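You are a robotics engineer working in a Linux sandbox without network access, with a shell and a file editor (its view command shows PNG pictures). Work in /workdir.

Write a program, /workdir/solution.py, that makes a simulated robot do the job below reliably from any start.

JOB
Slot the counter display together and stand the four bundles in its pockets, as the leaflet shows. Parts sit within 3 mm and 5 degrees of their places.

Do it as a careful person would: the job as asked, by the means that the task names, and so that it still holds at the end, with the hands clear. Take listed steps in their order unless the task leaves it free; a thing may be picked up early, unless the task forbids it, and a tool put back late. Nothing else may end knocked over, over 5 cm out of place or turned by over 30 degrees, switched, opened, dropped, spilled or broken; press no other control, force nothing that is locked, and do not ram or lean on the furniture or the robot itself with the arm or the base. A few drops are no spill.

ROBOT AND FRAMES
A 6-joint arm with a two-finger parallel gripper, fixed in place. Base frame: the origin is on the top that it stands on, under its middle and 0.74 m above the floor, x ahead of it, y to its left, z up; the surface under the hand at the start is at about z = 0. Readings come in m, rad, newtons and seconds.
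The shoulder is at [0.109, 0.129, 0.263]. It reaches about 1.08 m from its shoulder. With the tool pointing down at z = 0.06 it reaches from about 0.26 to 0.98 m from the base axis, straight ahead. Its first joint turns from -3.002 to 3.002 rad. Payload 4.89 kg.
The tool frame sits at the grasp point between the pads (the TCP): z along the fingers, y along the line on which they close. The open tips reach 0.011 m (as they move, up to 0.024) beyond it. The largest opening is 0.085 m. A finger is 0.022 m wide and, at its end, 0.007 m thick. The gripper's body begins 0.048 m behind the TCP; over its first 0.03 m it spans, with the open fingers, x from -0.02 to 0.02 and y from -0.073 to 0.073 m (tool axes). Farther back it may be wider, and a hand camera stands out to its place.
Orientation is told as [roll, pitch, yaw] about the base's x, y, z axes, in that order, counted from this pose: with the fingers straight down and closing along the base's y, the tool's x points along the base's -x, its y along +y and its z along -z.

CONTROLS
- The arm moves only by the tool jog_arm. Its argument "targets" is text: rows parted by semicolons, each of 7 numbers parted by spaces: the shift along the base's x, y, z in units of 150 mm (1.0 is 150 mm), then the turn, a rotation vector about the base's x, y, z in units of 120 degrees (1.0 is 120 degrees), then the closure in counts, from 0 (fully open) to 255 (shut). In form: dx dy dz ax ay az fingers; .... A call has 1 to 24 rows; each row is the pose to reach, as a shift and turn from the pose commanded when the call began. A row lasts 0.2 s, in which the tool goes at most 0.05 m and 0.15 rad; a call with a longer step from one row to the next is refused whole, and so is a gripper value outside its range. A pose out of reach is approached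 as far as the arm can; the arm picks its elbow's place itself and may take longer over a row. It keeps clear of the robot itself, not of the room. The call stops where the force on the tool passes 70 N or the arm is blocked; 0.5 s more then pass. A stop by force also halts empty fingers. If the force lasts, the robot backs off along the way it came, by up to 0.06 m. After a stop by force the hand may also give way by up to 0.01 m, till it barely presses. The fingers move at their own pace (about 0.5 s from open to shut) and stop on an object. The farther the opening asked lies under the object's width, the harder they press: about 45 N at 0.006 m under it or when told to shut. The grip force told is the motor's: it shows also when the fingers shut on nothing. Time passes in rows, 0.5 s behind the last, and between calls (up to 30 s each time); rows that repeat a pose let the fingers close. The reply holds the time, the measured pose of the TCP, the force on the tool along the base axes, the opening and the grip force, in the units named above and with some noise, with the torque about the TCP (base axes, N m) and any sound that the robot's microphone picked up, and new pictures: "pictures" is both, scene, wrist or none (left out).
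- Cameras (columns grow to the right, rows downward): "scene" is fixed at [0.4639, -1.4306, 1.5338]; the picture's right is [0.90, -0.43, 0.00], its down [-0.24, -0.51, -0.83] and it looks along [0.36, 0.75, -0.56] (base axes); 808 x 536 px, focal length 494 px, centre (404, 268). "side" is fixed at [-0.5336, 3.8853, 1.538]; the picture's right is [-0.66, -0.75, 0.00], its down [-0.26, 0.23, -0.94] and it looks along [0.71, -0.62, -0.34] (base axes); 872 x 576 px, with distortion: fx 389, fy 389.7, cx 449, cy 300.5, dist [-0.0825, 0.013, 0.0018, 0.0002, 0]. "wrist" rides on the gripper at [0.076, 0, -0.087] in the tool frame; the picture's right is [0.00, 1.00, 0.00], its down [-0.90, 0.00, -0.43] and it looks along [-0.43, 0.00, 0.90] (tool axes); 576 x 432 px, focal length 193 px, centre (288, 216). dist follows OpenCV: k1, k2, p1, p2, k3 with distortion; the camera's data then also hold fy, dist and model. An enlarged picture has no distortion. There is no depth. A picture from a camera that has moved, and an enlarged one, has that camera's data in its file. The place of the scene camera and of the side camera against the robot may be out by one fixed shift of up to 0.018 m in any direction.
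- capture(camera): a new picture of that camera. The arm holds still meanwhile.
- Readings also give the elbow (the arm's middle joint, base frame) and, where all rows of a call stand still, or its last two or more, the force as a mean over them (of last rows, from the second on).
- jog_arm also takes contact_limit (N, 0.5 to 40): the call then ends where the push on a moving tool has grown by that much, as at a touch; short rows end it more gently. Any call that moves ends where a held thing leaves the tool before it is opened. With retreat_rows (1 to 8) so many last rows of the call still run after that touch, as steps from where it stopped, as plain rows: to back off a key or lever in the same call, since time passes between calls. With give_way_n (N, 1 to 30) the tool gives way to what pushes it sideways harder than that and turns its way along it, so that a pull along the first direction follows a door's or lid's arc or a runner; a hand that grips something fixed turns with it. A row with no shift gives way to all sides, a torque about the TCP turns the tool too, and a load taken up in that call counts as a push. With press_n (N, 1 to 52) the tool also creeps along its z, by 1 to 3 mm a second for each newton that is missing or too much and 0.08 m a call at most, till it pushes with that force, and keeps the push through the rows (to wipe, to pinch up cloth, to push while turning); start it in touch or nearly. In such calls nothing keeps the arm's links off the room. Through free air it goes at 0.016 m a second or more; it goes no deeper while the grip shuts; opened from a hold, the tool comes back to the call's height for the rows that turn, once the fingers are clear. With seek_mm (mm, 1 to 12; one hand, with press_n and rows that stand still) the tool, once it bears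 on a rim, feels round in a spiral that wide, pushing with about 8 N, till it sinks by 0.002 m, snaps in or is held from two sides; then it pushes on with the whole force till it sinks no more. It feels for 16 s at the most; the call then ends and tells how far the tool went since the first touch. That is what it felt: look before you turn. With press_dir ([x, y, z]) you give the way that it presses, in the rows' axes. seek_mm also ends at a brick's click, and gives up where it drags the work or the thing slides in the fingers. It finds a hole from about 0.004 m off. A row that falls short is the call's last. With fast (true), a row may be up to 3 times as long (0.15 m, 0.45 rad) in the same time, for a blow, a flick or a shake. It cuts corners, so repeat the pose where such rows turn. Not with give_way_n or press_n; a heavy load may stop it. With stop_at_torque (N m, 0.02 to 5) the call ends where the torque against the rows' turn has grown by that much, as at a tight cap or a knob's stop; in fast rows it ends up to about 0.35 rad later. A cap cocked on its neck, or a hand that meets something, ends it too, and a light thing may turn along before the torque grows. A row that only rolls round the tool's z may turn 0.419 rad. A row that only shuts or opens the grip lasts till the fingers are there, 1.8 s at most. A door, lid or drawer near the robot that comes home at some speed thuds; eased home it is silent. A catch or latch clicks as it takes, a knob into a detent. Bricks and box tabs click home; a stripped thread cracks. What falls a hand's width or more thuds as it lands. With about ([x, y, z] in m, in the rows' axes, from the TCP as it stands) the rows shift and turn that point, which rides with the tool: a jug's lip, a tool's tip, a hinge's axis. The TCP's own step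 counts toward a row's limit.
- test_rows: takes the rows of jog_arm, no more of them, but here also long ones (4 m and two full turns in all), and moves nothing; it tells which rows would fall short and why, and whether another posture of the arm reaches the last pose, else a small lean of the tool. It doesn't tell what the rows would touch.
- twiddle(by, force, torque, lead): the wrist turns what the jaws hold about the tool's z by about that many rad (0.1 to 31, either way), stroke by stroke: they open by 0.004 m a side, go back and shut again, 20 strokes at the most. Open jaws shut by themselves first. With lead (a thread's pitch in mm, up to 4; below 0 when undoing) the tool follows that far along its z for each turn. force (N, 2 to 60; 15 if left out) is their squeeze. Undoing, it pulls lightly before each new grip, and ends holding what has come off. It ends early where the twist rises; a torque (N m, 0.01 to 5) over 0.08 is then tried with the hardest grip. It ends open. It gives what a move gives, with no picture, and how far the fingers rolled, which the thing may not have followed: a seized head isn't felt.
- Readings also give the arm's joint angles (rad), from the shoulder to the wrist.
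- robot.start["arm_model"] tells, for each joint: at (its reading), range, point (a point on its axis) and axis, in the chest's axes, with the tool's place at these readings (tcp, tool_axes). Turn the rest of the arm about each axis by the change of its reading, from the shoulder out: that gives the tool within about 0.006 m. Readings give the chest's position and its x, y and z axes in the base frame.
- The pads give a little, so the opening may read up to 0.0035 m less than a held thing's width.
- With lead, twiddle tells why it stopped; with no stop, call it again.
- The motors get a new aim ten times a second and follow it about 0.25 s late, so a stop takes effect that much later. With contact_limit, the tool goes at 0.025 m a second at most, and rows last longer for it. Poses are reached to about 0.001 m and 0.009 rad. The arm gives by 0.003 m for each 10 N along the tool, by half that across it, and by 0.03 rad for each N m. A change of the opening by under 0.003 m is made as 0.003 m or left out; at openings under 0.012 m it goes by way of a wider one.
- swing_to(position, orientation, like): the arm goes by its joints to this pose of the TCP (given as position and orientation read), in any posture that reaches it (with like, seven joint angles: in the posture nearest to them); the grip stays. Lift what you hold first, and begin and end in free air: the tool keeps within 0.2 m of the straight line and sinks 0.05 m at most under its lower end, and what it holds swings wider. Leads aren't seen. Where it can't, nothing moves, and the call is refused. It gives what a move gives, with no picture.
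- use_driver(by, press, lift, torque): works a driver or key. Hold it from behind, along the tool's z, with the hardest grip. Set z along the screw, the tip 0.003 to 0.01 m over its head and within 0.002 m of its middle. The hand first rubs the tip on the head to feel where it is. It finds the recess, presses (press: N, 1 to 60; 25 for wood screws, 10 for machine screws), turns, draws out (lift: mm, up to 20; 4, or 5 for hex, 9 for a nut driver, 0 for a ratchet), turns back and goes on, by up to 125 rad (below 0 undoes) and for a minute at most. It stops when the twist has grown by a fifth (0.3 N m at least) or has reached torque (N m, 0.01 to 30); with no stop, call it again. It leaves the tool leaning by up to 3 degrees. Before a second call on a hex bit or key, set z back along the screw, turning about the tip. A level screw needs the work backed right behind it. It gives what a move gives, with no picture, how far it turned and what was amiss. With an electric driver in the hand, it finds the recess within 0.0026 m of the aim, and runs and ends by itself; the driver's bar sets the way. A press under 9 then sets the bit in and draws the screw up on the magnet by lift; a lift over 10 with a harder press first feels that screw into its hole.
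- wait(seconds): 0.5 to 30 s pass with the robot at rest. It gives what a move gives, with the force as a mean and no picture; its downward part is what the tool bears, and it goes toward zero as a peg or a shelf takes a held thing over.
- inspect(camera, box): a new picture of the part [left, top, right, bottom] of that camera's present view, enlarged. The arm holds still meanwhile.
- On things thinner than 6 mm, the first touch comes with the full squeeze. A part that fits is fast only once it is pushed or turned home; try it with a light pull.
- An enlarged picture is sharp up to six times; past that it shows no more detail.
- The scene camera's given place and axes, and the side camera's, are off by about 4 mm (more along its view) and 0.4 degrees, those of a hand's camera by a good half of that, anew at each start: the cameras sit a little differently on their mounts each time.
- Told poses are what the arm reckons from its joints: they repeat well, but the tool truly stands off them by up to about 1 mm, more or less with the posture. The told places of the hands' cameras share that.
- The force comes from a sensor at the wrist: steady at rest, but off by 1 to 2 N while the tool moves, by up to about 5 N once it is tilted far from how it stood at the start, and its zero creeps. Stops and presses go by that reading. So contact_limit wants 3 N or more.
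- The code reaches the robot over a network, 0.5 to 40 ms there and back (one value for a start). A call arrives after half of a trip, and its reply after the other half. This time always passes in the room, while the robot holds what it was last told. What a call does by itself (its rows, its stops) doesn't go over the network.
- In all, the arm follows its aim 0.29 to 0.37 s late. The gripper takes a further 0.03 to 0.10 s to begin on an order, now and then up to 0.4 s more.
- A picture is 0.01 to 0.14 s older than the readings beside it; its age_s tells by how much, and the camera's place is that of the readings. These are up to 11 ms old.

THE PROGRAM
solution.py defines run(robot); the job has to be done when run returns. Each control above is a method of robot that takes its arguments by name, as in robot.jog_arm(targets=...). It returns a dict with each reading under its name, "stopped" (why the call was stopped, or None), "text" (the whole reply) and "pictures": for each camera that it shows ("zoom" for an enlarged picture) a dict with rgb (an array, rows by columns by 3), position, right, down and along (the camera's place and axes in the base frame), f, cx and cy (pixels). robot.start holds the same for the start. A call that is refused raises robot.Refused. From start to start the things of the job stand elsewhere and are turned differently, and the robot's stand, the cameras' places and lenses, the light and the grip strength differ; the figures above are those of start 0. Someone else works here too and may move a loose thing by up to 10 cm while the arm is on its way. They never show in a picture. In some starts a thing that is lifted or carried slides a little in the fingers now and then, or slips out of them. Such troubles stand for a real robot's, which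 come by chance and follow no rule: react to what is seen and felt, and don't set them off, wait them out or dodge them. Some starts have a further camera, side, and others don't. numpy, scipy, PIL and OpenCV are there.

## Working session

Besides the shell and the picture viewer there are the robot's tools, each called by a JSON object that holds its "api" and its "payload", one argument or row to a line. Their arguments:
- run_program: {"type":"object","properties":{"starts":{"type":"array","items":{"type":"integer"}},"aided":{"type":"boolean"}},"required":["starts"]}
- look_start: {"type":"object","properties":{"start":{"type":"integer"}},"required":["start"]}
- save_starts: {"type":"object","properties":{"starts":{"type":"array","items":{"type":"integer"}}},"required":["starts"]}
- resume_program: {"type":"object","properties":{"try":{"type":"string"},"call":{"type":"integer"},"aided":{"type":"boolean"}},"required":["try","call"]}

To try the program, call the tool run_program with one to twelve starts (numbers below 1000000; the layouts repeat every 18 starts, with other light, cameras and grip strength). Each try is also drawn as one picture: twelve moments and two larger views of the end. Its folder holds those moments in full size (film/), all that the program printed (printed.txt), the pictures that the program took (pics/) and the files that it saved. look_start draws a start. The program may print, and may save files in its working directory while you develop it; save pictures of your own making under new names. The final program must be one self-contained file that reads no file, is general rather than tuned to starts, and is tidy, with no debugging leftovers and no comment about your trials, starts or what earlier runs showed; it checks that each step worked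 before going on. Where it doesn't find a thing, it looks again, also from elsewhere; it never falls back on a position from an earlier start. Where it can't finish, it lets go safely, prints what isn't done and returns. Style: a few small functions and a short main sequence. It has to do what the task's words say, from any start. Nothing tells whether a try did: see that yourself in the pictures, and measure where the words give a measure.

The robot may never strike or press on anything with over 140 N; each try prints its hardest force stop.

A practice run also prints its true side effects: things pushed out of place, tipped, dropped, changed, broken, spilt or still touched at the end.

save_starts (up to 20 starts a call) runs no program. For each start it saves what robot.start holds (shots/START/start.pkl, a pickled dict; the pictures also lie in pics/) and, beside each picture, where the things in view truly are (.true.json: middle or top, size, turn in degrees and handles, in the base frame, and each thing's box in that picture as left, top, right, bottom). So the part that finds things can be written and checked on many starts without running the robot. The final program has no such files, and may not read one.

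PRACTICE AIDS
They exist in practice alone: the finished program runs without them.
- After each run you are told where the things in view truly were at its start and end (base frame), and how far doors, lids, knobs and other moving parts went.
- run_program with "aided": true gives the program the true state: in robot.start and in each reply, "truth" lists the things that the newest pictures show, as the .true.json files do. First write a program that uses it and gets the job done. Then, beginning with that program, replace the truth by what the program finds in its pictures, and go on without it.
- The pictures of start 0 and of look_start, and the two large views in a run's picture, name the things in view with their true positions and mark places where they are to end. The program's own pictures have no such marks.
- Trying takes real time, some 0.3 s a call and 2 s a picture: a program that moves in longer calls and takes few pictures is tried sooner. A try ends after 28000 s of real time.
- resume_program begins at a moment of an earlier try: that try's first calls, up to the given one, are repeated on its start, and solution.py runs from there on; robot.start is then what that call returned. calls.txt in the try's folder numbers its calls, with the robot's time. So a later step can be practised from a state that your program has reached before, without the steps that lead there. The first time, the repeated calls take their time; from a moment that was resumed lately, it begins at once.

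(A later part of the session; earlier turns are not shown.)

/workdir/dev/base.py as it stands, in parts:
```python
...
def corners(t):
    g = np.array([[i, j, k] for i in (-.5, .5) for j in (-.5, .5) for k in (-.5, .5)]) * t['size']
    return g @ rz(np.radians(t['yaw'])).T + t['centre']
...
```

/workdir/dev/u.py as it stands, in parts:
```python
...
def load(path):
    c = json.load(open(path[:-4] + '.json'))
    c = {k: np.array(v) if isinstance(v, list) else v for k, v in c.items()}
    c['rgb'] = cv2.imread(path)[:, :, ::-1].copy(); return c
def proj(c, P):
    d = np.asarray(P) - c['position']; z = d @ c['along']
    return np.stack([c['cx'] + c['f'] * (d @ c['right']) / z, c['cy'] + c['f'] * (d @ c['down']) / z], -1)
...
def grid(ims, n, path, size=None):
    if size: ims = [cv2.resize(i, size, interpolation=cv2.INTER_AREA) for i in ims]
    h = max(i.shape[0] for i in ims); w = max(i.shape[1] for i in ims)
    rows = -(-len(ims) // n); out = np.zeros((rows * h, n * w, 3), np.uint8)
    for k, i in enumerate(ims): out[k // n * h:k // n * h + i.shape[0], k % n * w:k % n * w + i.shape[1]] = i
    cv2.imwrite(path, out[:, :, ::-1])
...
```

```bash
cd /workdir && mkdir -p src && cat > src/a_geometry.py <<'EOF'
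"""Slot the counter display together and stand the four bundles in its pockets.

The hand camera finds every thing by fitting a model of it to its pictures. Each part is
measured again in the fingers, lined up with the display, lowered by feel and checked.
Lengths are in metres, angles in radians, and poses are 4 x 4 matrices in the base frame.
"""
import itertools
from dataclasses import dataclass, field

import cv2
import numpy as np
from scipy import ndimage
from scipy.spatial import ConvexHull
from scipy.spatial.transform import Rotation


class Trouble(Exception):
    """A step did not work."""


# ---------------------------------------------------------------- poses

def pose(x=0.0, y=0.0, z=0.0, rx=0.0, ry=0.0, rz=0.0):
    """The pose with this position and rotation vector."""
    T = np.eye(4)
    T[:3, :3] = cv2.Rodrigues(np.array([rx, ry, rz], float))[0]
    T[:3, 3] = x, y, z
    return T


def offset(A, B):
    """Position and rotation vector of pose B in the frame of pose A."""
    T = inv(A) @ B
    return np.r_[T[:3, 3], Rotation.from_matrix(T[:3, :3]).as_rotvec()]


def apply(T, points):
    return np.asarray(points) @ T[:3, :3].T + T[:3, 3]


def raised(T, height):
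    return pose(z=height) @ T


def wrap(angle):
    return (angle + np.pi) % (2 * np.pi) - np.pi


def lattice(*axes):
    """Every combination of the given values, one to a row."""
    return np.stack(np.meshgrid(*axes, indexing="ij"), -1).reshape(-1, len(axes)).astype(float)


def spread(half, count):
    return np.linspace(-half, half, count)


inv = np.linalg.inv
norm = np.linalg.norm


# ---------------------------------------------------------------- models of the things

@dataclass
class Shape:
    """Convex solids, points along the visible edges with their directions, and coloured points."""
    solids: list = field(default_factory=list)
    edges: np.ndarray = field(default_factory=lambda: np.zeros((0, 3)))
    tangents: np.ndarray = field(default_factory=lambda: np.zeros((0, 3)))
    skin: np.ndarray = field(default_factory=lambda: np.zeros((0, 3)))
    colours: np.ndarray = field(default_factory=lambda: np.zeros(0, str))

    def __add__(self, other):
        return Shape(self.solids + other.solids, np.r_[self.edges, other.edges],
                     np.r_[self.tangents, other.tangents], np.r_[self.skin, other.skin],
                     np.concatenate([self.colours, other.colours]))

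    def at(self, T):
        return Shape([planes @ inv(T) for planes in self.solids], apply(T, self.edges),
                     self.tangents @ T[:3, :3].T, apply(T, self.skin), self.colours)


def solid(corners):
    return Shape(solids=[np.unique(ConvexHull(corners).equations.round(7), axis=0)])


def paint(colour, points):
    return Shape(skin=np.array(points), colours=np.full(len(points), colour))


def lines(*chains, pitch=0.004):
    """Visible edges along chains of corners."""
    shape = Shape()
    for chain in chains:
        for a, b in itertools.pairwise(np.array(chain, float)):
            count = max(3, round(norm(b - a) / pitch))
            shape += Shape(edges=np.linspace(a, b, count + 2)[1:-1],
                           tangents=np.tile((b - a) / norm(b - a), (count, 1)))
    return shape


def ring(x, y, z):
    return [(-x, -y, z), (x, -y, z), (x, y, z), (-x, y, z), (-x, -y, z)]


def block(x, y, height, pitch=0.004):
    """A box with half sides x and y that stands on the origin."""
    posts = [[(a, b, 0), (a, b, height)] for a in (-x, x) for b in (-y, y)]
    return (solid(lattice([-x, x], [-y, y], [0, height]))
            + lines(ring(x, y, 0), ring(x, y, height), *posts, pitch=pitch))


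HALF = 0.002                                # half the thickness of a panel
FLOOR, DECK = 0.010, 0.028                  # heights of a slot's floor and of the plinth's top
FIN_SLOTS = (-0.061, 0.0, 0.061)            # across the plinth
WALL_SLOTS = (-0.045, -0.011, 0.023, 0.049)  # along a fin, from its low end


def fin_top(x):
    return 0.088 + x / 2


def plinth_shape():
    shape = block(0.09, 0.073, DECK).at(pose(y=-0.003)) + lines([(-0.09, -0.07, DECK), (0.09, -0.07, DECK)])
    for x in FIN_SLOTS:
        shape += lines(ring(0.0025, 0.0605, DECK)).at(pose(x))
    return (shape + paint("blue", lattice([-0.08, -0.04, -0.02, 0.02, 0.04, 0.08], spread(0.06, 5), [DECK]))
            + paint("yellow", lattice(spread(0.08, 15), [-0.073], [DECK])))


def fin_shape():
    shape = solid([(x, y, z) for x in (-0.06, 0.06) for y in (-HALF, HALF) for z in (0, fin_top(x))])
    ends = [-0.06] + [x + side for x in WALL_SLOTS for side in (-0.0048, 0.0048)] + [0.06]
    for a, b in zip(ends[::2], ends[1::2]):
        shape += lines([(x, y, fin_top(x)) for x, y in ((a, -HALF), (b, -HALF), (b, HALF), (a, HALF), (a, -HALF))])
    for x in (-0.06, 0.06):
        shape += lines([(x, -HALF, fin_top(x)), (x, -HALF, 0.004), (x, HALF, 0.004), (x, HALF, fin_top(x))])
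    shape += lines(*[[(-0.06, y, z), (0.06, y, z)] for y in (-HALF, HALF) for z in (0.028, 0.033)], pitch=0.008)
    teeth = (-0.055, -0.028, 0.006, 0.036, 0.057)
    return shape + paint("card", [(x, y, fin_top(x) - drop) for x in teeth
                                  for y, drop in ((0, 0), (-HALF, 0.008), (HALF, 0.008), (-HALF, 0.02), (HALF, 0.02))])


def wall_shape(height, colour):
    return (block(0.085, HALF, height) + paint("card", lattice(spread(0.08, 17), [0], [height]))
            + paint(colour, lattice(spread(0.0665, 8), [-HALF, HALF], [height - 0.004, height - 0.02, 0.024])))


def bundle_shape(height, colour):
    levels = [0.008, 0.022, height - 0.005]
    return (block(0.025, 0.013, height, 0.003) + paint(colour, lattice(spread(0.02, 5), spread(0.008, 3), [height]))
            + paint(colour, lattice([-0.018, -0.008, 0.008, 0.018], [-0.013, 0.013], levels))
            + paint(colour, lattice([-0.025, 0.025], [-0.007, 0.007], levels)))


def stand_shape(x, y):
    return block(x, y, 0.026) + paint("brown", lattice(spread(x - 0.008, 5), spread(y - 0.008, 6), [0.026]))


SHEET = pose(0, -0.0965, 0.006, rx=np.pi / 3)   # the leaflet's face: origin at the middle of its foot
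PLAN = SHEET @ pose(0.1005, 0.0445)             # the middle of its drawing "from above"
PLAN_SCALE = 0.47


def leaflet_shape():
    rows = [[(-0.201, y, 0), (0.201, y, 0)] for y in (0.007, 0.094, 0.182, 0.269)]
    columns = [[(x, y, 0), (x, 0.269, 0)] for x, y in zip(spread(0.201, 5), (0.007, 0.094, 0.007, 0.094, 0.007))]
    outline = np.array(ring(0.21, 0.15, 0)) + (0, 0.15, 0)
    face = (lines(outline, *rows, *columns, pitch=0.015)
            + paint("paper", lattice([-0.19, -0.16, -0.04, -0.01, 0.02, 0.17, 0.19], [0.02, 0.045, 0.07], [0]))
            + paint("paper", lattice([-0.193, -0.108, -0.008, 0.093, 0.193], [0.105, 0.14, 0.19], [0])))
    plan = lines(ring(0.0423, 0.0343, 0)) + paint("navy", lattice([-0.036, -0.02, -0.01, 0.01, 0.02, 0.036],
                                                                  [-0.026, 0.018, 0.03], [0]))
    body = solid(np.r_[apply(SHEET, outline), lattice([-0.21, 0.21], [-0.0965, 0.0965], [0])])
    return body + face.at(SHEET) + plan.at(PLAN)


FINS = ("first fin", "second fin", "third fin")
WALLS = {"low wall": (0.050, "red"), "middle wall": (0.068, "teal"),
         "high wall": (0.086, "orange"), "header card": (0.110, "navy")}
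BUNDLES = {"purple bookmarks": (0.115, "purple"), "green bookmarks": (0.115, "green"),
           "pink tags": (0.080, "pink"), "yellow tags": (0.080, "yellow")}
SHAPES = {"plinth": plinth_shape(), "leaflet": leaflet_shape(),
          "fin stand": stand_shape(0.065, 0.07), "wall stand": stand_shape(0.095, 0.1),
          **{name: fin_shape() for name in FINS},
          **{name: wall_shape(*kind) for name, kind in WALLS.items()},
          **{name: bundle_shape(*kind) for name, kind in BUNDLES.items()}}


def finger_reach(opening):
    """How far the finger tips stand beyond the TCP."""
    return np.sqrt(0.0575 ** 2 - (opening / 2 - 0.0057) ** 2) - 0.033


def hand_corners(opening):
    """The corners of the convex pieces of the gripper, in the tool frame."""
    y, tip = opening / 2, finger_reach(opening)
    finger = [(y, tip), (y + 0.007, tip), (y + 0.009, tip - 0.0375), (y, tip - 0.0375)]
    knuckle = [(y + 0.001, tip - 0.0375), (y + 0.009, tip - 0.028), (y + 0.032, tip - 0.047),
               (y + 0.032, tip - 0.056), (0.068, -0.07), (0.068, -0.09), (0.03, -0.09)]
    link = [(y + 0.002, tip - 0.04), (y + 0.014, tip - 0.04), (0.03, -0.075), (0.005, -0.075)]
    pieces = [np.array([(x, side * a, b) for x in (-width, width) for a, b in outline])
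              for side in (-1, 1) for outline, width in ((finger, 0.011), (knuckle, 0.014), (link, 0.0185))]
    return pieces + [lattice([-0.03, 0.03], [-0.04, 0.04], [-0.07, -0.085]),
                     lattice([-0.038, 0.038], [-0.045, 0.045], [-0.085, -0.2])]


def hidden(eye, points, solids, skin=0.0003):
    """Which points a solid covers, seen from the eye."""
    covered = np.zeros(len(points), bool)
    for planes in solids:
        a = planes[:, :3] @ eye + planes[:, 3] + skin
        b = points @ planes[:, :3].T + planes[:, 3] + skin
        cut = a / np.where(a == b, -1e-12, a - b)
        covered |= np.where(b < a, cut, 0).max(1, initial=0) < np.where(b < a, 1, cut).min(1, initial=1)
    return covered


def distance(points, solids):
    """A lower bound of each point's distance to the nearest solid; negative inside."""
    return np.min([(points @ planes[:, :3].T + planes[:, 3]).max(1) for planes in solids]
                  + [np.ones(len(points))], axis=0)


EOF
cat > src/b_vision.py <<'EOF'
# ---------------------------------------------------------------- seeing

# Shades as log(red / green), log(blue / green) and log(green), less those of the table's wood.
PALETTE = {
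    "wood": [(0, 0, 0), (0, 0, -0.35), (-0.02, 0.04, 0.15), (0.02, -0.08, -0.1)],
    "blue": [(-0.38, 0.58, -0.42), (-0.28, 0.48, -0.2), (-0.55, 0.7, -0.6)],
    "purple": [(0.12, 0.5, -0.68), (0.03, 0.63, -0.1), (-0.02, 0.52, 0.1)],
    "green": [(-0.33, -0.27, -0.4), (-0.54, -0.15, 0.2), (-0.33, 0.0, 0.25)],
    "pink": [(0.2, 0.2, -0.35), (0.04, 0.36, 0.17), (0.12, 0.28, -0.1)],
    "yellow": [(0.03, -0.48, -0.2), (-0.09, -0.29, 0.3), (-0.14, -0.1, 0.35), (0.05, -0.8, -0.3)],
    "card": [(-0.08, 0.14, -0.15), (-0.07, 0.12, -0.45), (-0.07, 0.1, 0.2)],
    "paper": [(-0.13, 0.24, 0.2), (-0.13, 0.24, -0.05)],
    "navy": [(-0.25, 0.45, -0.9), (-0.4, 0.65, -1.2)],
    "orange": [(0.34, -0.48, -0.8), (0.4, -0.9, -0.6)],
    "red": [(0.67, 0.1, -1.4), (0.9, 0.15, -1.3)],
    "teal": [(-0.7, 0.18, -0.82), (-1.2, 0.2, -0.7)],
    "brown": [(0.06, 0.1, -0.45), (0.06, 0.1, -0.85), (0.22, -0.1, -0.9)],
    "grey": [(-0.14, 0.3, -0.85), (-0.1, 0.2, -1.7)],
}
ALIKE = {"card": ("card", "paper"), "paper": ("card", "paper"), "navy": ("navy", "grey", "blue"),
         "blue": ("blue", "navy")}


def shades(rgb):
    r, g, b = np.log(cv2.GaussianBlur(rgb.astype(np.float32), (0, 0), 0.8) + 4).transpose(2, 0, 1)
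    return np.dstack([r - g, b - g, g])


def wood_shade(pictures):
    """The shade of the table: the commonest among the bright, warm pixels."""
    pixels = np.concatenate([shades(rgb)[::4, ::4].reshape(-1, 3) for rgb in pictures])
    pixels = pixels[pixels[:, 2] > np.percentile(pixels[:, 2], 90) - 0.6]
    wood = np.median(pixels[pixels[:, 1] - pixels[:, 0] < np.percentile(pixels[:, 1] - pixels[:, 0], 30)], axis=0)
    for _ in range(5):
        wood = np.median(pixels[norm(pixels[:, :2] - wood[:2], axis=1) < 0.09], axis=0)
    return wood


class View:
    """One picture of the hand camera, with where it was taken from."""

    def __init__(self, picture, mount, wood, hand):
        self.rgb, self.f = picture["rgb"], picture["f"]
        self.centre = np.array([picture["cx"], picture["cy"]]) - 0.5
        self.size = np.array(self.rgb.shape[1::-1])
        self.told = camera_pose(picture)
        self.camera = self.told @ mount
        self.wood, self.hand = wood, hand
        self.cache = {}

    def pixels(self, points, camera=None):
        local = apply(inv(self.camera if camera is None else camera), points)
        return self.centre + self.f * local[..., :2] / np.maximum(local[..., 2:], 0.005)

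    def scale(self, point):
        """Pixels to the metre at a point."""
        return self.f / max(apply(inv(self.camera), point)[2], 0.05)

    def sees(self, points, solids=()):
        """Which points lie in the picture, well clear of whatever might cover them."""
        uv = self.pixels(points)
        seen = ((uv > 4) & (uv < self.size - 5)).all(1)
        seen[seen] = ~hidden(self.camera[:3, 3], points[seen], self.hand, -0.002)
        for eye in apply(self.camera, [(-0.005, 0, 0), (0.005, 0, 0)]):
            seen[seen] = ~hidden(eye, points[seen], solids)
        return seen

    def normals(self, points, tangents):
        along = self.pixels(points + 0.0005 * tangents) - self.pixels(points)
        return along[..., ::-1] * (1, -1) / np.maximum(norm(along, axis=-1, keepdims=True), 1e-9)

    def layer(self, name, blur=0.0):
        """Where the picture has a colour or, for "edges", its edge directions as doubled angles."""
        blur = 0 if blur < 0.7 else 2 ** (round(2 * np.log2(blur)) / 2)
        if (name, blur) not in self.cache:
            self.cache[name, blur] = cv2.GaussianBlur(self.layer(name), (0, 0), blur) if blur else self.compute(name)
        return self.cache[name, blur]

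    def compute(self, name):
        if name == "tones":
            red, green, blue = cv2.GaussianBlur(self.rgb.astype(np.float32), (0, 0), 0.9).transpose(2, 0, 1)
            return np.dstack([(red + green + blue) / 3, red - green, (red + green) / 2 - blue])
        if name == "edges":
            dy, dx = np.gradient(self.layer("tones"), axis=(0, 1))
            xx, xy, yy = (dx * dx).sum(2), (dx * dy).sum(2), (dy * dy).sum(2)
            return np.dstack([xx - yy, 2 * xy]) / (xx + yy + 6 + 5 * np.median(xx + yy))[..., None]
        if name == "labels":
            shade = shades(self.rgb) - self.wood
            table = (norm(shade[..., :2], axis=2) < 0.07) & (shade[..., 2] > -0.7)
            if table.mean() > 0.1:
                shade -= np.median(shade[table], axis=0)
            shade = (shade * (1, 1, 0.3)).astype(np.float32)
            gaps = [np.min([tint @ tint / 2 - shade @ tint for tint in np.float32(np.array(tints) * (1, 1, 0.3))], 0)
                    for tints in PALETTE.values()]
            return np.argmin(gaps, axis=0).astype(np.uint8)
        wanted = [list(PALETTE).index(colour) for colour in ALIKE.get(name, (name,))]
        return np.isin(self.layer("labels"), wanted).astype(np.float32)

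    def read(self, name, uv, blur=0.0):
        """The values of a layer at rows of pixels."""
        uv = np.float32(uv)
        return cv2.remap(self.layer(name, blur), uv[..., 0], uv[..., 1], cv2.INTER_LINEAR,
                         borderMode=cv2.BORDER_REPLICATE)

    def edge_gaps(self, uv, normals, reach):
        """The way along each normal to the likeliest edge within reach (pixels), and how clear it is."""
        steps = np.arange(-np.ceil(reach) - 2, np.ceil(reach) + 3)
        across = uv[:, None] + steps[:, None] * normals[:, None]
        along = normals[:, None, ::-1] * (1, -1)
        profile = np.mean([self.read("tones", across + k * along) for k in (-3, -1.5, 0, 1.5, 3)], axis=0)
        slope = norm(profile[:, 2:] - profile[:, :-2], axis=2) / 2
        left, middle, right = slope[:, :-2], slope[:, 1:-1], slope[:, 2:]
        gaps = steps[2:-2] + (right - left) / np.maximum(2 * (2 * middle - left - right), 1e-6)
        clear = (middle >= left) * (middle > right) * middle ** 2 / (middle ** 2 + 4)
        best = np.argmax(clear * np.sqrt(middle) * np.exp(-2 * (steps[2:-2] / reach) ** 2), axis=1)
        rows = np.arange(len(uv))
        return np.clip(gaps[rows, best], -reach - 1, reach + 1), clear[rows, best]


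def camera_pose(picture):
    axes = np.column_stack([picture["right"], picture["down"], picture["along"]])
    return pose(*picture["position"], *Rotation.from_matrix(axes).as_rotvec())


def match(views, shape, T, trials, blur, solids=()):
    """How well the shape's edges and colours agree with the pictures at each small offset from T."""
    trials = np.atleast_2d(trials)
    turns = T[:3, :3] @ Rotation.from_rotvec(trials[:, 3:]).as_matrix()
    turns, shifts = turns.transpose(0, 2, 1), apply(T, trials[:, :3])[:, None]
    placed = shape.at(T)
    solids = placed.solids + list(solids)
    total, count = np.zeros((2, len(trials))), np.full((2, 1), 1e-6)
    stride = 1 + len(shape.edges) // 400
    for view in views:
        size = min(blur * view.scale(placed.edges.mean(0)), 24)
        seen = stride * np.flatnonzero(view.sees(placed.edges[::stride], solids))
        if len(seen):
            points = shape.edges[seen] @ turns + shifts
            nx, ny = view.normals(placed.edges[seen], placed.tangents[seen]).T
            agreement = (view.read("edges", view.pixels(points), size) * np.c_[nx * nx - ny * ny, 2 * nx * ny]).sum(2)
            total[0] += np.tanh(agreement * max(1.5, size * 0.8)).sum(1)
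            count[0] += len(seen)
        seen = view.sees(placed.skin, solids)
        for colour in set(shape.colours[seen]):
            points = shape.skin[seen & (shape.colours == colour)] @ turns + shifts
            total[1] += view.read(colour, view.pixels(points), size).sum(1)
        count[1] += seen.sum()
    return total / np.maximum(count, [[20], [4]])


def search(views, shape, T, span, blur, solids=(), levels=3):
    """Search ever finer grids of offsets up to span; gives the best score and pose."""
    for level in range(levels):
        trials = lattice(*[spread(half / 2.5 ** level, 7) if half else [0] for half in span])
        scores = match(views, shape, T, trials, blur / 2.5 ** level, solids).mean(0)
        T = T @ pose(*trials[scores.argmax()])
    return scores.max(), T


def fit(views, shape, T, slack, solids=(), reach=0.002, mount_slack=(0,) * 6):
    """Fit the shape's edges to a fraction of a pixel.

    slack tells how far each part of the pose may be out, mount_slack the same for the camera on
    its mount. Gives the pose, the correction of the mount and the share of edges found in place.
    """
    slack = np.r_[slack, mount_slack]
    free = np.flatnonzero(slack)
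    state, share = np.zeros(12), 0.0
    placed = shape.at(T)
    sights = [(view, view.sees(placed.edges, placed.solids + list(solids))) for view in views]
    sights = [(view, seen) for view, seen in sights if seen.any()]

    def project(view, seen, s):
        return view.pixels(apply(T @ pose(*s[:6]), shape.edges[seen]), view.camera @ pose(*s[6:]))

    for width in np.geomspace(reach, 0.0006, 7) if sights else ():
        slopes, gaps, clear, limits = [], [], [], []
        for view, seen in sights:
            uv, normals = project(view, seen, state), view.normals(placed.edges[seen], placed.tangents[seen])
            limit = max(width * view.scale(placed.edges[seen].mean(0)), 2.5)
            gap, clarity = view.edge_gaps(uv, normals, limit)
            slopes.append(np.array([((project(view, seen, state + step) - uv) * normals).sum(1)
                                    for step in np.diag(slack)[free] / 1000]).T * 1000)
            gaps, clear, limits = np.r_[gaps, gap], np.r_[clear, clarity], np.r_[limits, np.full(len(gap), limit)]
        slopes, step = np.vstack(slopes), np.zeros(len(free))
        for _ in range(4):
            weighted = slopes.T * clear / (1 + (3 * (gaps - slopes @ step) / limits) ** 2) ** 2
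            step = np.linalg.solve(weighted @ slopes + np.eye(len(free)), weighted @ gaps - state[free] / slack[free])
        state[free] += step * slack[free]
        share = np.mean((abs(gaps - slopes @ step) < 0.6 * limits) & (clear > 0.3))
    return T @ pose(*state[:6]), pose(*state[6:]), share


ON_TABLE = (0.01, 0.01, 0, 0, 0, 0.1)


def likely_spots(views, shape, colours, count=3):
    """Places on the table over which all pictures show a patch of these colours of the shape's size."""
    cell = 0.008
    axis = np.arange(-1.2, 1.2, cell)
    radius = norm(shape.edges[:, :2], axis=1).max()
    heights = np.percentile(shape.skin[np.isin(shape.colours, colours), 2], [10, 50, 90])
    votes, looks = np.zeros((2, len(axis), len(axis)))
    for view, height in itertools.product(views, heights):
        uv = view.pixels(lattice(axis, axis, [height])).reshape(len(axis), len(axis), 2)
        inside = ((uv > 0) & (uv < view.size)).all(2)
        votes += inside * sum(view.read(colour, uv, 1.5) for colour in colours)
        looks += inside
    votes = (votes / (looks + 1)) ** (2 if radius < 0.05 else 1)
    blobs = ndimage.gaussian_filter(votes, 0.35 * radius / cell) - ndimage.gaussian_filter(votes, radius / cell)
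    peaks = np.argwhere((blobs == ndimage.maximum_filter(blobs, int(radius / cell) + 2)) & (blobs > 0.3 * blobs.max()))
    return axis[peaks[np.argsort(-blobs[tuple(peaks.T)])[:count]]]


def detect(views, shape, colours, solids=()):
    """The best score and pose of a shape that stands anywhere on the table."""
    radius = norm(shape.edges[:, :2], axis=1).max()
    span = 0.012 + 0.3 * radius
    found = [(0.0, np.eye(4))]
    for x, y in likely_spots(views, shape, colours):
        rough = [search(views, shape, pose(x, y, rz=yaw), (span, span, 0, 0, 0, 0), span / 6, solids, 1)
                 for yaw in np.radians(np.arange(0, 360, 12))]
        for _, T in sorted(rough, key=lambda result: -result[0])[:4]:
            found.append(search(views, shape, T, (span / 2, span / 2, 0, 0, 0, 0.2), span / 9, solids))
    return max(found, key=lambda result: result[0])


EOF
cat > dev/t1.py <<'EOF'
import sys,time,pickle; sys.path.insert(0,'dev')
import u
exec(open('src/a_geometry.py').read()+open('src/b_vision.py').read())
FR=SHAPES['fin stand']
for y in (-.045,0,.045): FR=FR+SHAPES[FINS[0]].at(pose(0,y,FLOOR))
WR=SHAPES['wall stand']
for n,y in zip(WALLS,spread(.075,4)): WR=WR+SHAPES[n].at(pose(0,y,FLOOR))
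todo=[('leaflet',SHAPES['leaflet'],['paper'],'leaflet'),('plinth',SHAPES['plinth'],['blue'],'plinth'),('walls',WR,['brown','red','teal','orange'],'high wall'),('fins',FR,['brown','card'],'fin')]+[(n,SHAPES[n],[k[1]],'bundle') for n,k in BUNDLES.items()]
COL=dict(wood=(200,170,120),blue=(40,80,220),purple=(150,60,220),green=(0,220,0),pink=(255,130,200),yellow=(255,255,0),card=(170,170,150),paper=(255,255,255),navy=(0,0,90),orange=(255,120,0),red=(220,0,0),teal=(0,150,150),brown=(100,60,20),grey=(60,60,60))
ims=[]
for s in map(int,sys.argv[1:]):
    L=pickle.load(open(f'runs/007_start{s}/log.pkl','rb')); T=pickle.load(open(f'runs/007_start{s}/truth.pkl','rb'))
    wood=wood_shade([c['rgb'] for _,c,_ in L[:5]]); print('==',s,wood)
    views=[View(c,np.eye(4),wood,[]) for _,c,_ in L[:5]]
    ims.append(np.array([COL[k] for k in PALETTE],np.uint8)[views[2].layer('labels')])
    sol=[]
    for n,sh,col,tn in todo:
        t0=time.time(); sc,P=detect(views,sh,col,sol); P,_,share=fit(views,sh,P,ON_TABLE,sol,.004); sol+=sh.at(P).solids
        Q=P@pose(y=.025) if n=='walls' else P@pose(y=-.003) if n=='plinth' else P
        c=[t for t in T if tn in t['name']]
        e=''
        if c:
            t=min(c,key=lambda t:norm(np.array(t['centre'][:2])-Q[:2,3])); e=((Q[:2,3]-t['centre'][:2])*1000).round(1),round(np.degrees(wrap(np.arctan2(Q[1,0],Q[0,0])-np.radians(t['yaw']))))
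        print('%-17s'%n,'%.2f'%sc,match(views,sh,P,np.zeros(6),.001)[:,0].round(2),'%.2f'%share,*e,'%.1fs'%(time.time()-t0))
u.grid(ims,3,'v/a.png',(480,360))
EOF
python3 dev/t1.py 0 1 3 5 14 17
```

```text
== 0 [ 0.16852331 -0.3469777   4.7655873 ]
leaflet           0.84 [0.69 0.99] 0.88 [3.9 1.2] 1 1.1s
plinth            0.92 [0.84 0.96] 0.89 [2.3 2.5] 0 0.8s
walls             0.68 [0.61 0.76] 0.92 [2.8 0.8] 0 2.0s
fins              0.77 [0.55 0.95] 0.87 [1.6 2. ] 0 1.6s
purple bookmarks  0.74 [0.71 0.77] 0.88 [2.8 3.3] -180 0.8s
green bookmarks   0.81 [0.67 0.79] 0.90 [4.5 2.6] 0 1.2s
pink tags         0.78 [0.64 0.91] 0.87 [2.5 3.9] -180 0.7s
yellow tags       0.74 [0.59 0.89] 0.91 [0.9 3.4] -1 1.1s
== 1 [ 0.16015434 -0.29285526  5.011261  ]
leaflet           0.83 [0.72 0.99] 0.81 1.2s
plinth            0.92 [0.84 1.  ] 0.90 [-3.1  3.5] 0 0.7s
walls             0.77 [0.75 0.79] 0.92 [-2.5  1.5] 0 1.8s
fins              0.79 [0.6  0.95] 0.87 [-2.2  3.3] 0 1.4s
purple bookmarks  0.77 [0.7  0.83] 0.93 [-3.3  4.1] 179 0.7s
green bookmarks   0.80 [0.7  0.84] 0.90 [-2.7  4.9] -176 1.0s
pink tags         0.78 [0.63 0.91] 0.90 [-3.4  4.8] -179 1.2s
yellow tags       0.74 [0.58 0.9 ] 0.92 [-4.5  2.4] 0 0.7s
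== 3 [ 0.02094078 -0.20670414  4.9572024 ]
leaflet           0.82 [0.71 0.95] 0.82 [1.4 2.3] 0 1.2s
plinth            0.91 [0.82 1.  ] 0.87 [0.8 2. ] 0 0.6s
walls             0.78 [0.8  0.76] 0.95 [0.2 1.3] 0 1.8s
fins              0.75 [0.59 0.9 ] 0.87 [1.4 2.2] 0 1.5s
purple bookmarks  0.78 [0.69 0.86] 0.90 [0.9 2.2] 0 0.7s
green bookmarks   0.83 [0.69 0.93] 0.91 [0.7 1.8] -179 1.3s
pink tags         0.73 [0.59 0.73] 0.90 [0.2 1.9] -1 1.2s
yellow tags       0.72 [0.64 0.77] 0.88 [-0.1  1.7] -180 0.7s
== 5 [ 0.09676123 -0.25418425  4.945408  ]
leaflet           0.77 [0.64 0.96] 0.85 1.3s
plinth            0.91 [0.83 1.  ] 0.94 [-1.1  0.9] 0 0.6s
walls             0.67 [0.74 0.61] 0.92 [-0.9  1.3] 0 1.8s
fins              0.66 [0.54 0.73] 0.83 [-0.6  1.8] 0 1.4s
purple bookmarks  0.71 [0.68 0.64] 0.95 [-0.9  0.7] 1 0.6s
green bookmarks   0.55 [0.08 0.98] 0.25 [-229.8 -157.9] -86 0.9s
pink tags         0.68 [0.55 0.8 ] 0.85 [-1.3  1.3] -1 1.4s
yellow tags       0.77 [0.61 0.91] 0.93 [-0.7  1.1] -180 0.7s
== 14 [ 0.21558332 -0.35838795  4.90865   ]
leaflet           0.77 [0.65 0.92] 0.73 1.2s
plinth            0.87 [0.74 1.  ] 0.71 [-0.8  0.1] 0 0.7s
walls             0.73 [0.7  0.75] 0.83 [-1.3 -1.2] 0 1.8s
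fins              0.69 [0.49 0.9 ] 0.74 [-1.6 -0.2] 0 1.4s
purple bookmarks  0.70 [0.59 0.81] 0.76 [-1.8  0.2] -4 0.7s
green bookmarks   0.77 [0.63 0.89] 0.82 [-1.1  1.8] -177 1.3s
pink tags         0.72 [0.53 0.89] 0.72 [-2.3 -0.6] -180 1.3s
yellow tags       0.73 [0.5  0.95] 0.82 [-3.   0.4] -178 0.9s
== 17 [ 0.13909388 -0.25590658  5.3049827 ]
leaflet           0.85 [0.74 1.  ] 0.78 1.1s
plinth            0.89 [0.83 0.87] 0.78 [-1.2 -0.6] 0 0.7s
walls             0.72 [0.74 0.71] 0.85 [-1.  -2.2] 0 1.8s
fins              0.72 [0.16 0.58] 0.59 [-155.3  298.1] -52 1.3s
purple bookmarks  0.82 [0.73 0.88] 0.80 [-0.4 -0.1] -179 0.6s
green bookmarks   0.74 [0.64 0.79] 0.76 [-0.7 -2.4] -179 1.2s
pink tags         0.72 [0.3  0.95] 0.56 [337.7 558.2] -50 1.2s
yellow tags       0.85 [0.85 0.5 ] 0.94 [812.6 665.2] 106 1.3s
```

View /workdir/v/a.png

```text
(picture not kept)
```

```bash
cd /workdir && ls src dev && python3 - <<'EOF'
s=open('src/b_vision.py').read()
s=s.replace("""    return total / np.maximum(count, [[20], [4]])""","""    enough = 0.08 * min(len(views), 2) ** 2 * np.array([[len(shape.edges) / stride], [len(shape.skin)]])
    return total / np.maximum(count, enough)""")
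s=s.replace("def likely_spots(views, shape, colours, count=3):","def likely_spots(views, shape, colours, solids, count=5):")
s=s.replace("""        uv = view.pixels(lattice(axis, axis, [height])).reshape(len(axis), len(axis), 2)
        inside = ((uv > 0) & (uv < view.size)).all(2)
        votes += inside * sum(view.read(colour, uv, 1.5) for colour in colours)
        looks += inside
""","""        points = lattice(axis, axis, [height]).reshape(len(axis), len(axis), 3)
        uv = view.pixels(points)
        seen = ((uv > 0) & (uv < view.size)).all(2)
        coloured = seen * sum(view.read(colour, uv, 1.5) for colour in colours)
        seen[coloured > 0.05] = view.sees(points[coloured > 0.05], solids)
        votes += seen * coloured
        looks += seen
""")
s=s.replace("in likely_spots(views, shape, colours):","in likely_spots(views, shape, colours, solids):")
s=s.replace("""        scores = match(views, shape, T, trials, blur / 2.5 ** level, solids).mean(0)""","""        edges, colours = match(views, shape, T, trials, blur / 2.5 ** level, solids)
        scores = (2 * edges + colours) / 3""")
open('src/b_vision.py','w').write(s)
EOF
python3 dev/t1.py 5 17 | grep -v 'plinth\|leaflet'
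python3 - <<'EOF'
import pickle,numpy as np
exec(open('/workdir/src/a_geometry.py').read()+open('/workdir/src/b_vision.py').read())
for s,uv in ((3,(30,30)),(4,(140,30)),(11,(100,40)),(14,(30,90)),(17,(30,80)),(10,(40,50))):
    im=pickle.load(open(f'/workdir/shots/{s}/start.pkl','rb'))['pictures']['wrist']['rgb']; w=wood_shade([im]); print(s,w.round(2),(shades(im)[uv[1]-5:uv[1]+5,uv[0]-5:uv[0]+5].mean((0,1))-w).round(2))
EOF
```

```text
dev:
base.py
e1.py
e2.py
e3.py
e4.py
m1.py
t1.py
u.py

src:
a_geometry.py
b_vision.py
== 5 [ 0.09676123 -0.25418425  4.945408  ]
walls             0.70 [0.74 0.61] 0.92 [-0.9  1.3] 0 2.6s
fins              0.62 [0.54 0.73] 0.83 [-0.6  1.8] 0 2.3s
purple bookmarks  0.71 [0.68 0.64] 0.95 [-0.9  0.7] 1 0.6s
green bookmarks   0.56 [0.57 0.49] 0.85 [-1.3  1.8] 180 1.9s
pink tags         0.63 [0.55 0.8 ] 0.84 [-1.3  1.3] 179 2.0s
yellow tags       0.71 [0.61 0.91] 0.93 [-0.7  1.1] -180 0.7s
== 17 [ 0.13909388 -0.25590658  5.3049827 ]
walls             0.73 [0.74 0.71] 0.85 [-1.  -2.2] 0 1.8s
fins              0.66 [0.57 0.81] 0.76 [-1.5  0.2] 0 2.4s
purple bookmarks  0.80 [0.73 0.88] 0.80 [-0.4 -0.1] 1 0.6s
green bookmarks   0.71 [0.64 0.79] 0.76 [-0.7 -2.4] -179 2.0s
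pink tags         0.63 [0.3  0.95] 0.56 [337.7 558.2] -50 1.9s
yellow tags       0.60 [0.51 0.39] 0.74 [-41.9 119.6] 125 1.7s
3 [ 0.01 -0.2   5.09] [-0.35  0.13 -0.27]
4 [ 0.11 -0.26  5.1 ] [-0.31  0.14 -0.07]
11 [ 0.08 -0.18  5.12] [-0.31  0.14 -0.1 ]
14 [ 0.19 -0.34  5.05] [-0.06  0.24 -0.65]
17 [ 0.06 -0.22  5.5 ] [-0.15  0.13 -0.36]
10 [ 0.14 -0.26  4.92] [-0.31  0.15 -0.1 ]
```

```bash
cd /workdir && python3 - <<'EOF'
s=open('src/b_vision.py').read()
s=s.replace("""    "grey": [(-0.14, 0.3, -0.85), (-0.1, 0.2, -1.7)],
""","""    "grey": [(-0.14, 0.3, -0.85), (-0.1, 0.2, -1.7)],
    "other": [(-0.32, 0.14, -0.15), (0.6, 0.05, -0.7)],
""")
i=s.index("def detect(")
s=s[:i]+'''def bare_table(views, points, solids=()):
    """The share of these points that the pictures show as table top."""
    values = [view.read("wood", view.pixels(points)[None])[0][view.sees(points, solids)] for view in views]
    return np.concatenate(values + [[0.0]]).mean()


def circle(x, y, radius):
    angles = np.radians(np.arange(0, 360, 15))
    return np.c_[x + radius * np.cos(angles), y + radius * np.sin(angles), 0 * angles]


def detect(views, shape, colours, solids=()):
    """The best score and pose of a shape that stands anywhere on the table."""
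    radius = norm(shape.edges[:, :2], axis=1).max()
    span = 0.012 + 0.3 * radius
    found = [(0.0, np.eye(4))]
    for x, y in likely_spots(views, shape, colours, solids):
        if bare_table(views, circle(x, y, radius + 0.02), solids) < 0.2:
            continue
        rough = [search(views, shape, pose(x, y, rz=yaw), (span, span, 0, 0, 0, 0), span / 6, solids, 1)
                 for yaw in np.radians(np.arange(0, 360, 12))]
        for _, T in sorted(rough, key=lambda result: -result[0])[:4]:
            score, T = search(views, shape, T, (span / 2, span / 2, 0, 0, 0, 0.2), span / 9, solids)
            if distance(apply(T, [(0, 0, 0.013)]), solids)[0] > 0.01:
                found.append((score, T))
    return max(found, key=lambda result: result[0])


'''
open('src/b_vision.py','w').write(s)
EOF
python3 dev/t1.py 0 5 17 | grep -v 'plinth\|leaflet'
cat > dev/t2.py <<'EOF'
import sys,time,pickle; sys.path.insert(0,'dev')
import u
exec(open('src/a_geometry.py').read()+open('src/b_vision.py').read())
np.set_printoptions(suppress=True,precision=2,linewidth=150)
K=np.r_[1000,1000,1000,57.3,57.3,57.3]
for s in (0,1,3,5,14,17):
    L=pickle.load(open(f'runs/007_start{s}/log.pkl','rb')); T=pickle.load(open(f'runs/007_start{s}/truth.pkl','rb'))
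    wood=wood_shade([c['rgb'] for _,c,_ in L[:5]])
    t=[t for t in T if 'plinth' in t['name']][0]; P0=pose(*t['centre'][:2],rz=np.radians(t['yaw']))@pose(y=.003); P=P0; M=np.eye(4)
    for reach in (.006,.002):
        views=[View(c,M,wood,[]) for tag,c,_ in L if tag in('calib','survey')]
        P,dM,sh=fit(views,SHAPES['plinth'],P,ON_TABLE,(),reach,(.003,)*3+(.005,)*3); M=M@dM
    print(s,'mount',offset(np.eye(4),M)*K,'pose',offset(P0,P)*K,round(sh,2))
    print('   ',*[(offset(P,fit([View(c,M,wood,[])],SHAPES['plinth'],P,(.01,.01,.01,0,0,.1))[0])*K)[[0,1,2,5]] for tag,c,_ in L[2:3]+L[5:9]])
EOF
python3 dev/t2.py
```

```text
== 0 [ 0.16852331 -0.3469777   4.7655873 ]
0 mount [-1.07 -1.95 -3.27 -0.11 -0.23  0.1 ] pose [ 0.06 -0.78  0.    0.    0.   -0.13] 0.98
    [ 0.01 -0.13 -0.27 -0.02] [-0.06  0.06  0.08  0.02] [0.02 0.04 0.05 0.01] [ 0.03 -0.01  0.02 -0.  ] [-0.02 -0.05  0.01  0.  ]
1 mount [ 1.61  0.13 -0.45 -0.37 -0.01 -0.08] pose [-0.82 -0.7   0.    0.    0.   -0.06] 0.95
    [ 0.25  0.39 -1.17  0.01] [ 0.06 -0.17 -0.2   0.01] [-0.07 -0.   -0.05 -0.01] [ 0.02  0.04 -0.07 -0.01] [ 0.03  0.11  0.2  -0.02]
3 mount [-2.43  0.87 -2.05 -0.1   0.13 -0.14] pose [0.23 0.29 0.   0.   0.   0.06] 0.96
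    [ 0.18  0.02 -1.03 -0.04] [ 0.09  0.05  0.02 -0.01] [-0.12 -0.02 -0.05  0.01] [ 0.07 -0.01  0.12  0.  ] [-0.15 -0.   -0.08  0.01]
5 mount [-0.01  1.01  1.87 -0.02 -0.02  0.07] pose [ 0.6   0.07  0.    0.    0.   -0.2 ] 0.98
    [ 0.33  0.26 -1.24  0.01] [-0.12 -0.31  0.16 -0.01] [-0.03  0.19 -0.    0.03] [ 0.04  0.12 -0.04  0.01] [ 0.14 -0.15  0.22  0.02]
14 mount [ 2.23  0.8  -5.66 -0.16 -0.07  0.14] pose [-0.   -0.75  0.    0.    0.    0.32] 0.97
    [-0.17  0.26 -0.69 -0.07] [ 0.02  0.08 -0.06  0.01] [-0.02 -0.03 -0.14 -0.02] [ 0.06  0.07  0.16 -0.  ] [-0.03 -0.09  0.09  0.01]
17 mount [ 1.6   2.38 -3.5   0.23 -0.01  0.23] pose [-1.31 -0.84  0.    0.    0.    0.25] 0.96
    [ 0.15  0.14 -0.73 -0.07] [-0.06 -0.26 -0.1  -0.02] [-0.   -0.   -0.1  -0.01] [-0.09  0.03 -0.18 -0.01] [0.08 0.08 0.06 0.  ]Traceback (most recent call last):
  File "/workdir/dev/t1.py", line 15, in <module>
    ims.append(np.array([COL[k] for k in PALETTE],np.uint8)[views[2].layer('labels')])
                         ~~~^^^
KeyError: 'other'
```

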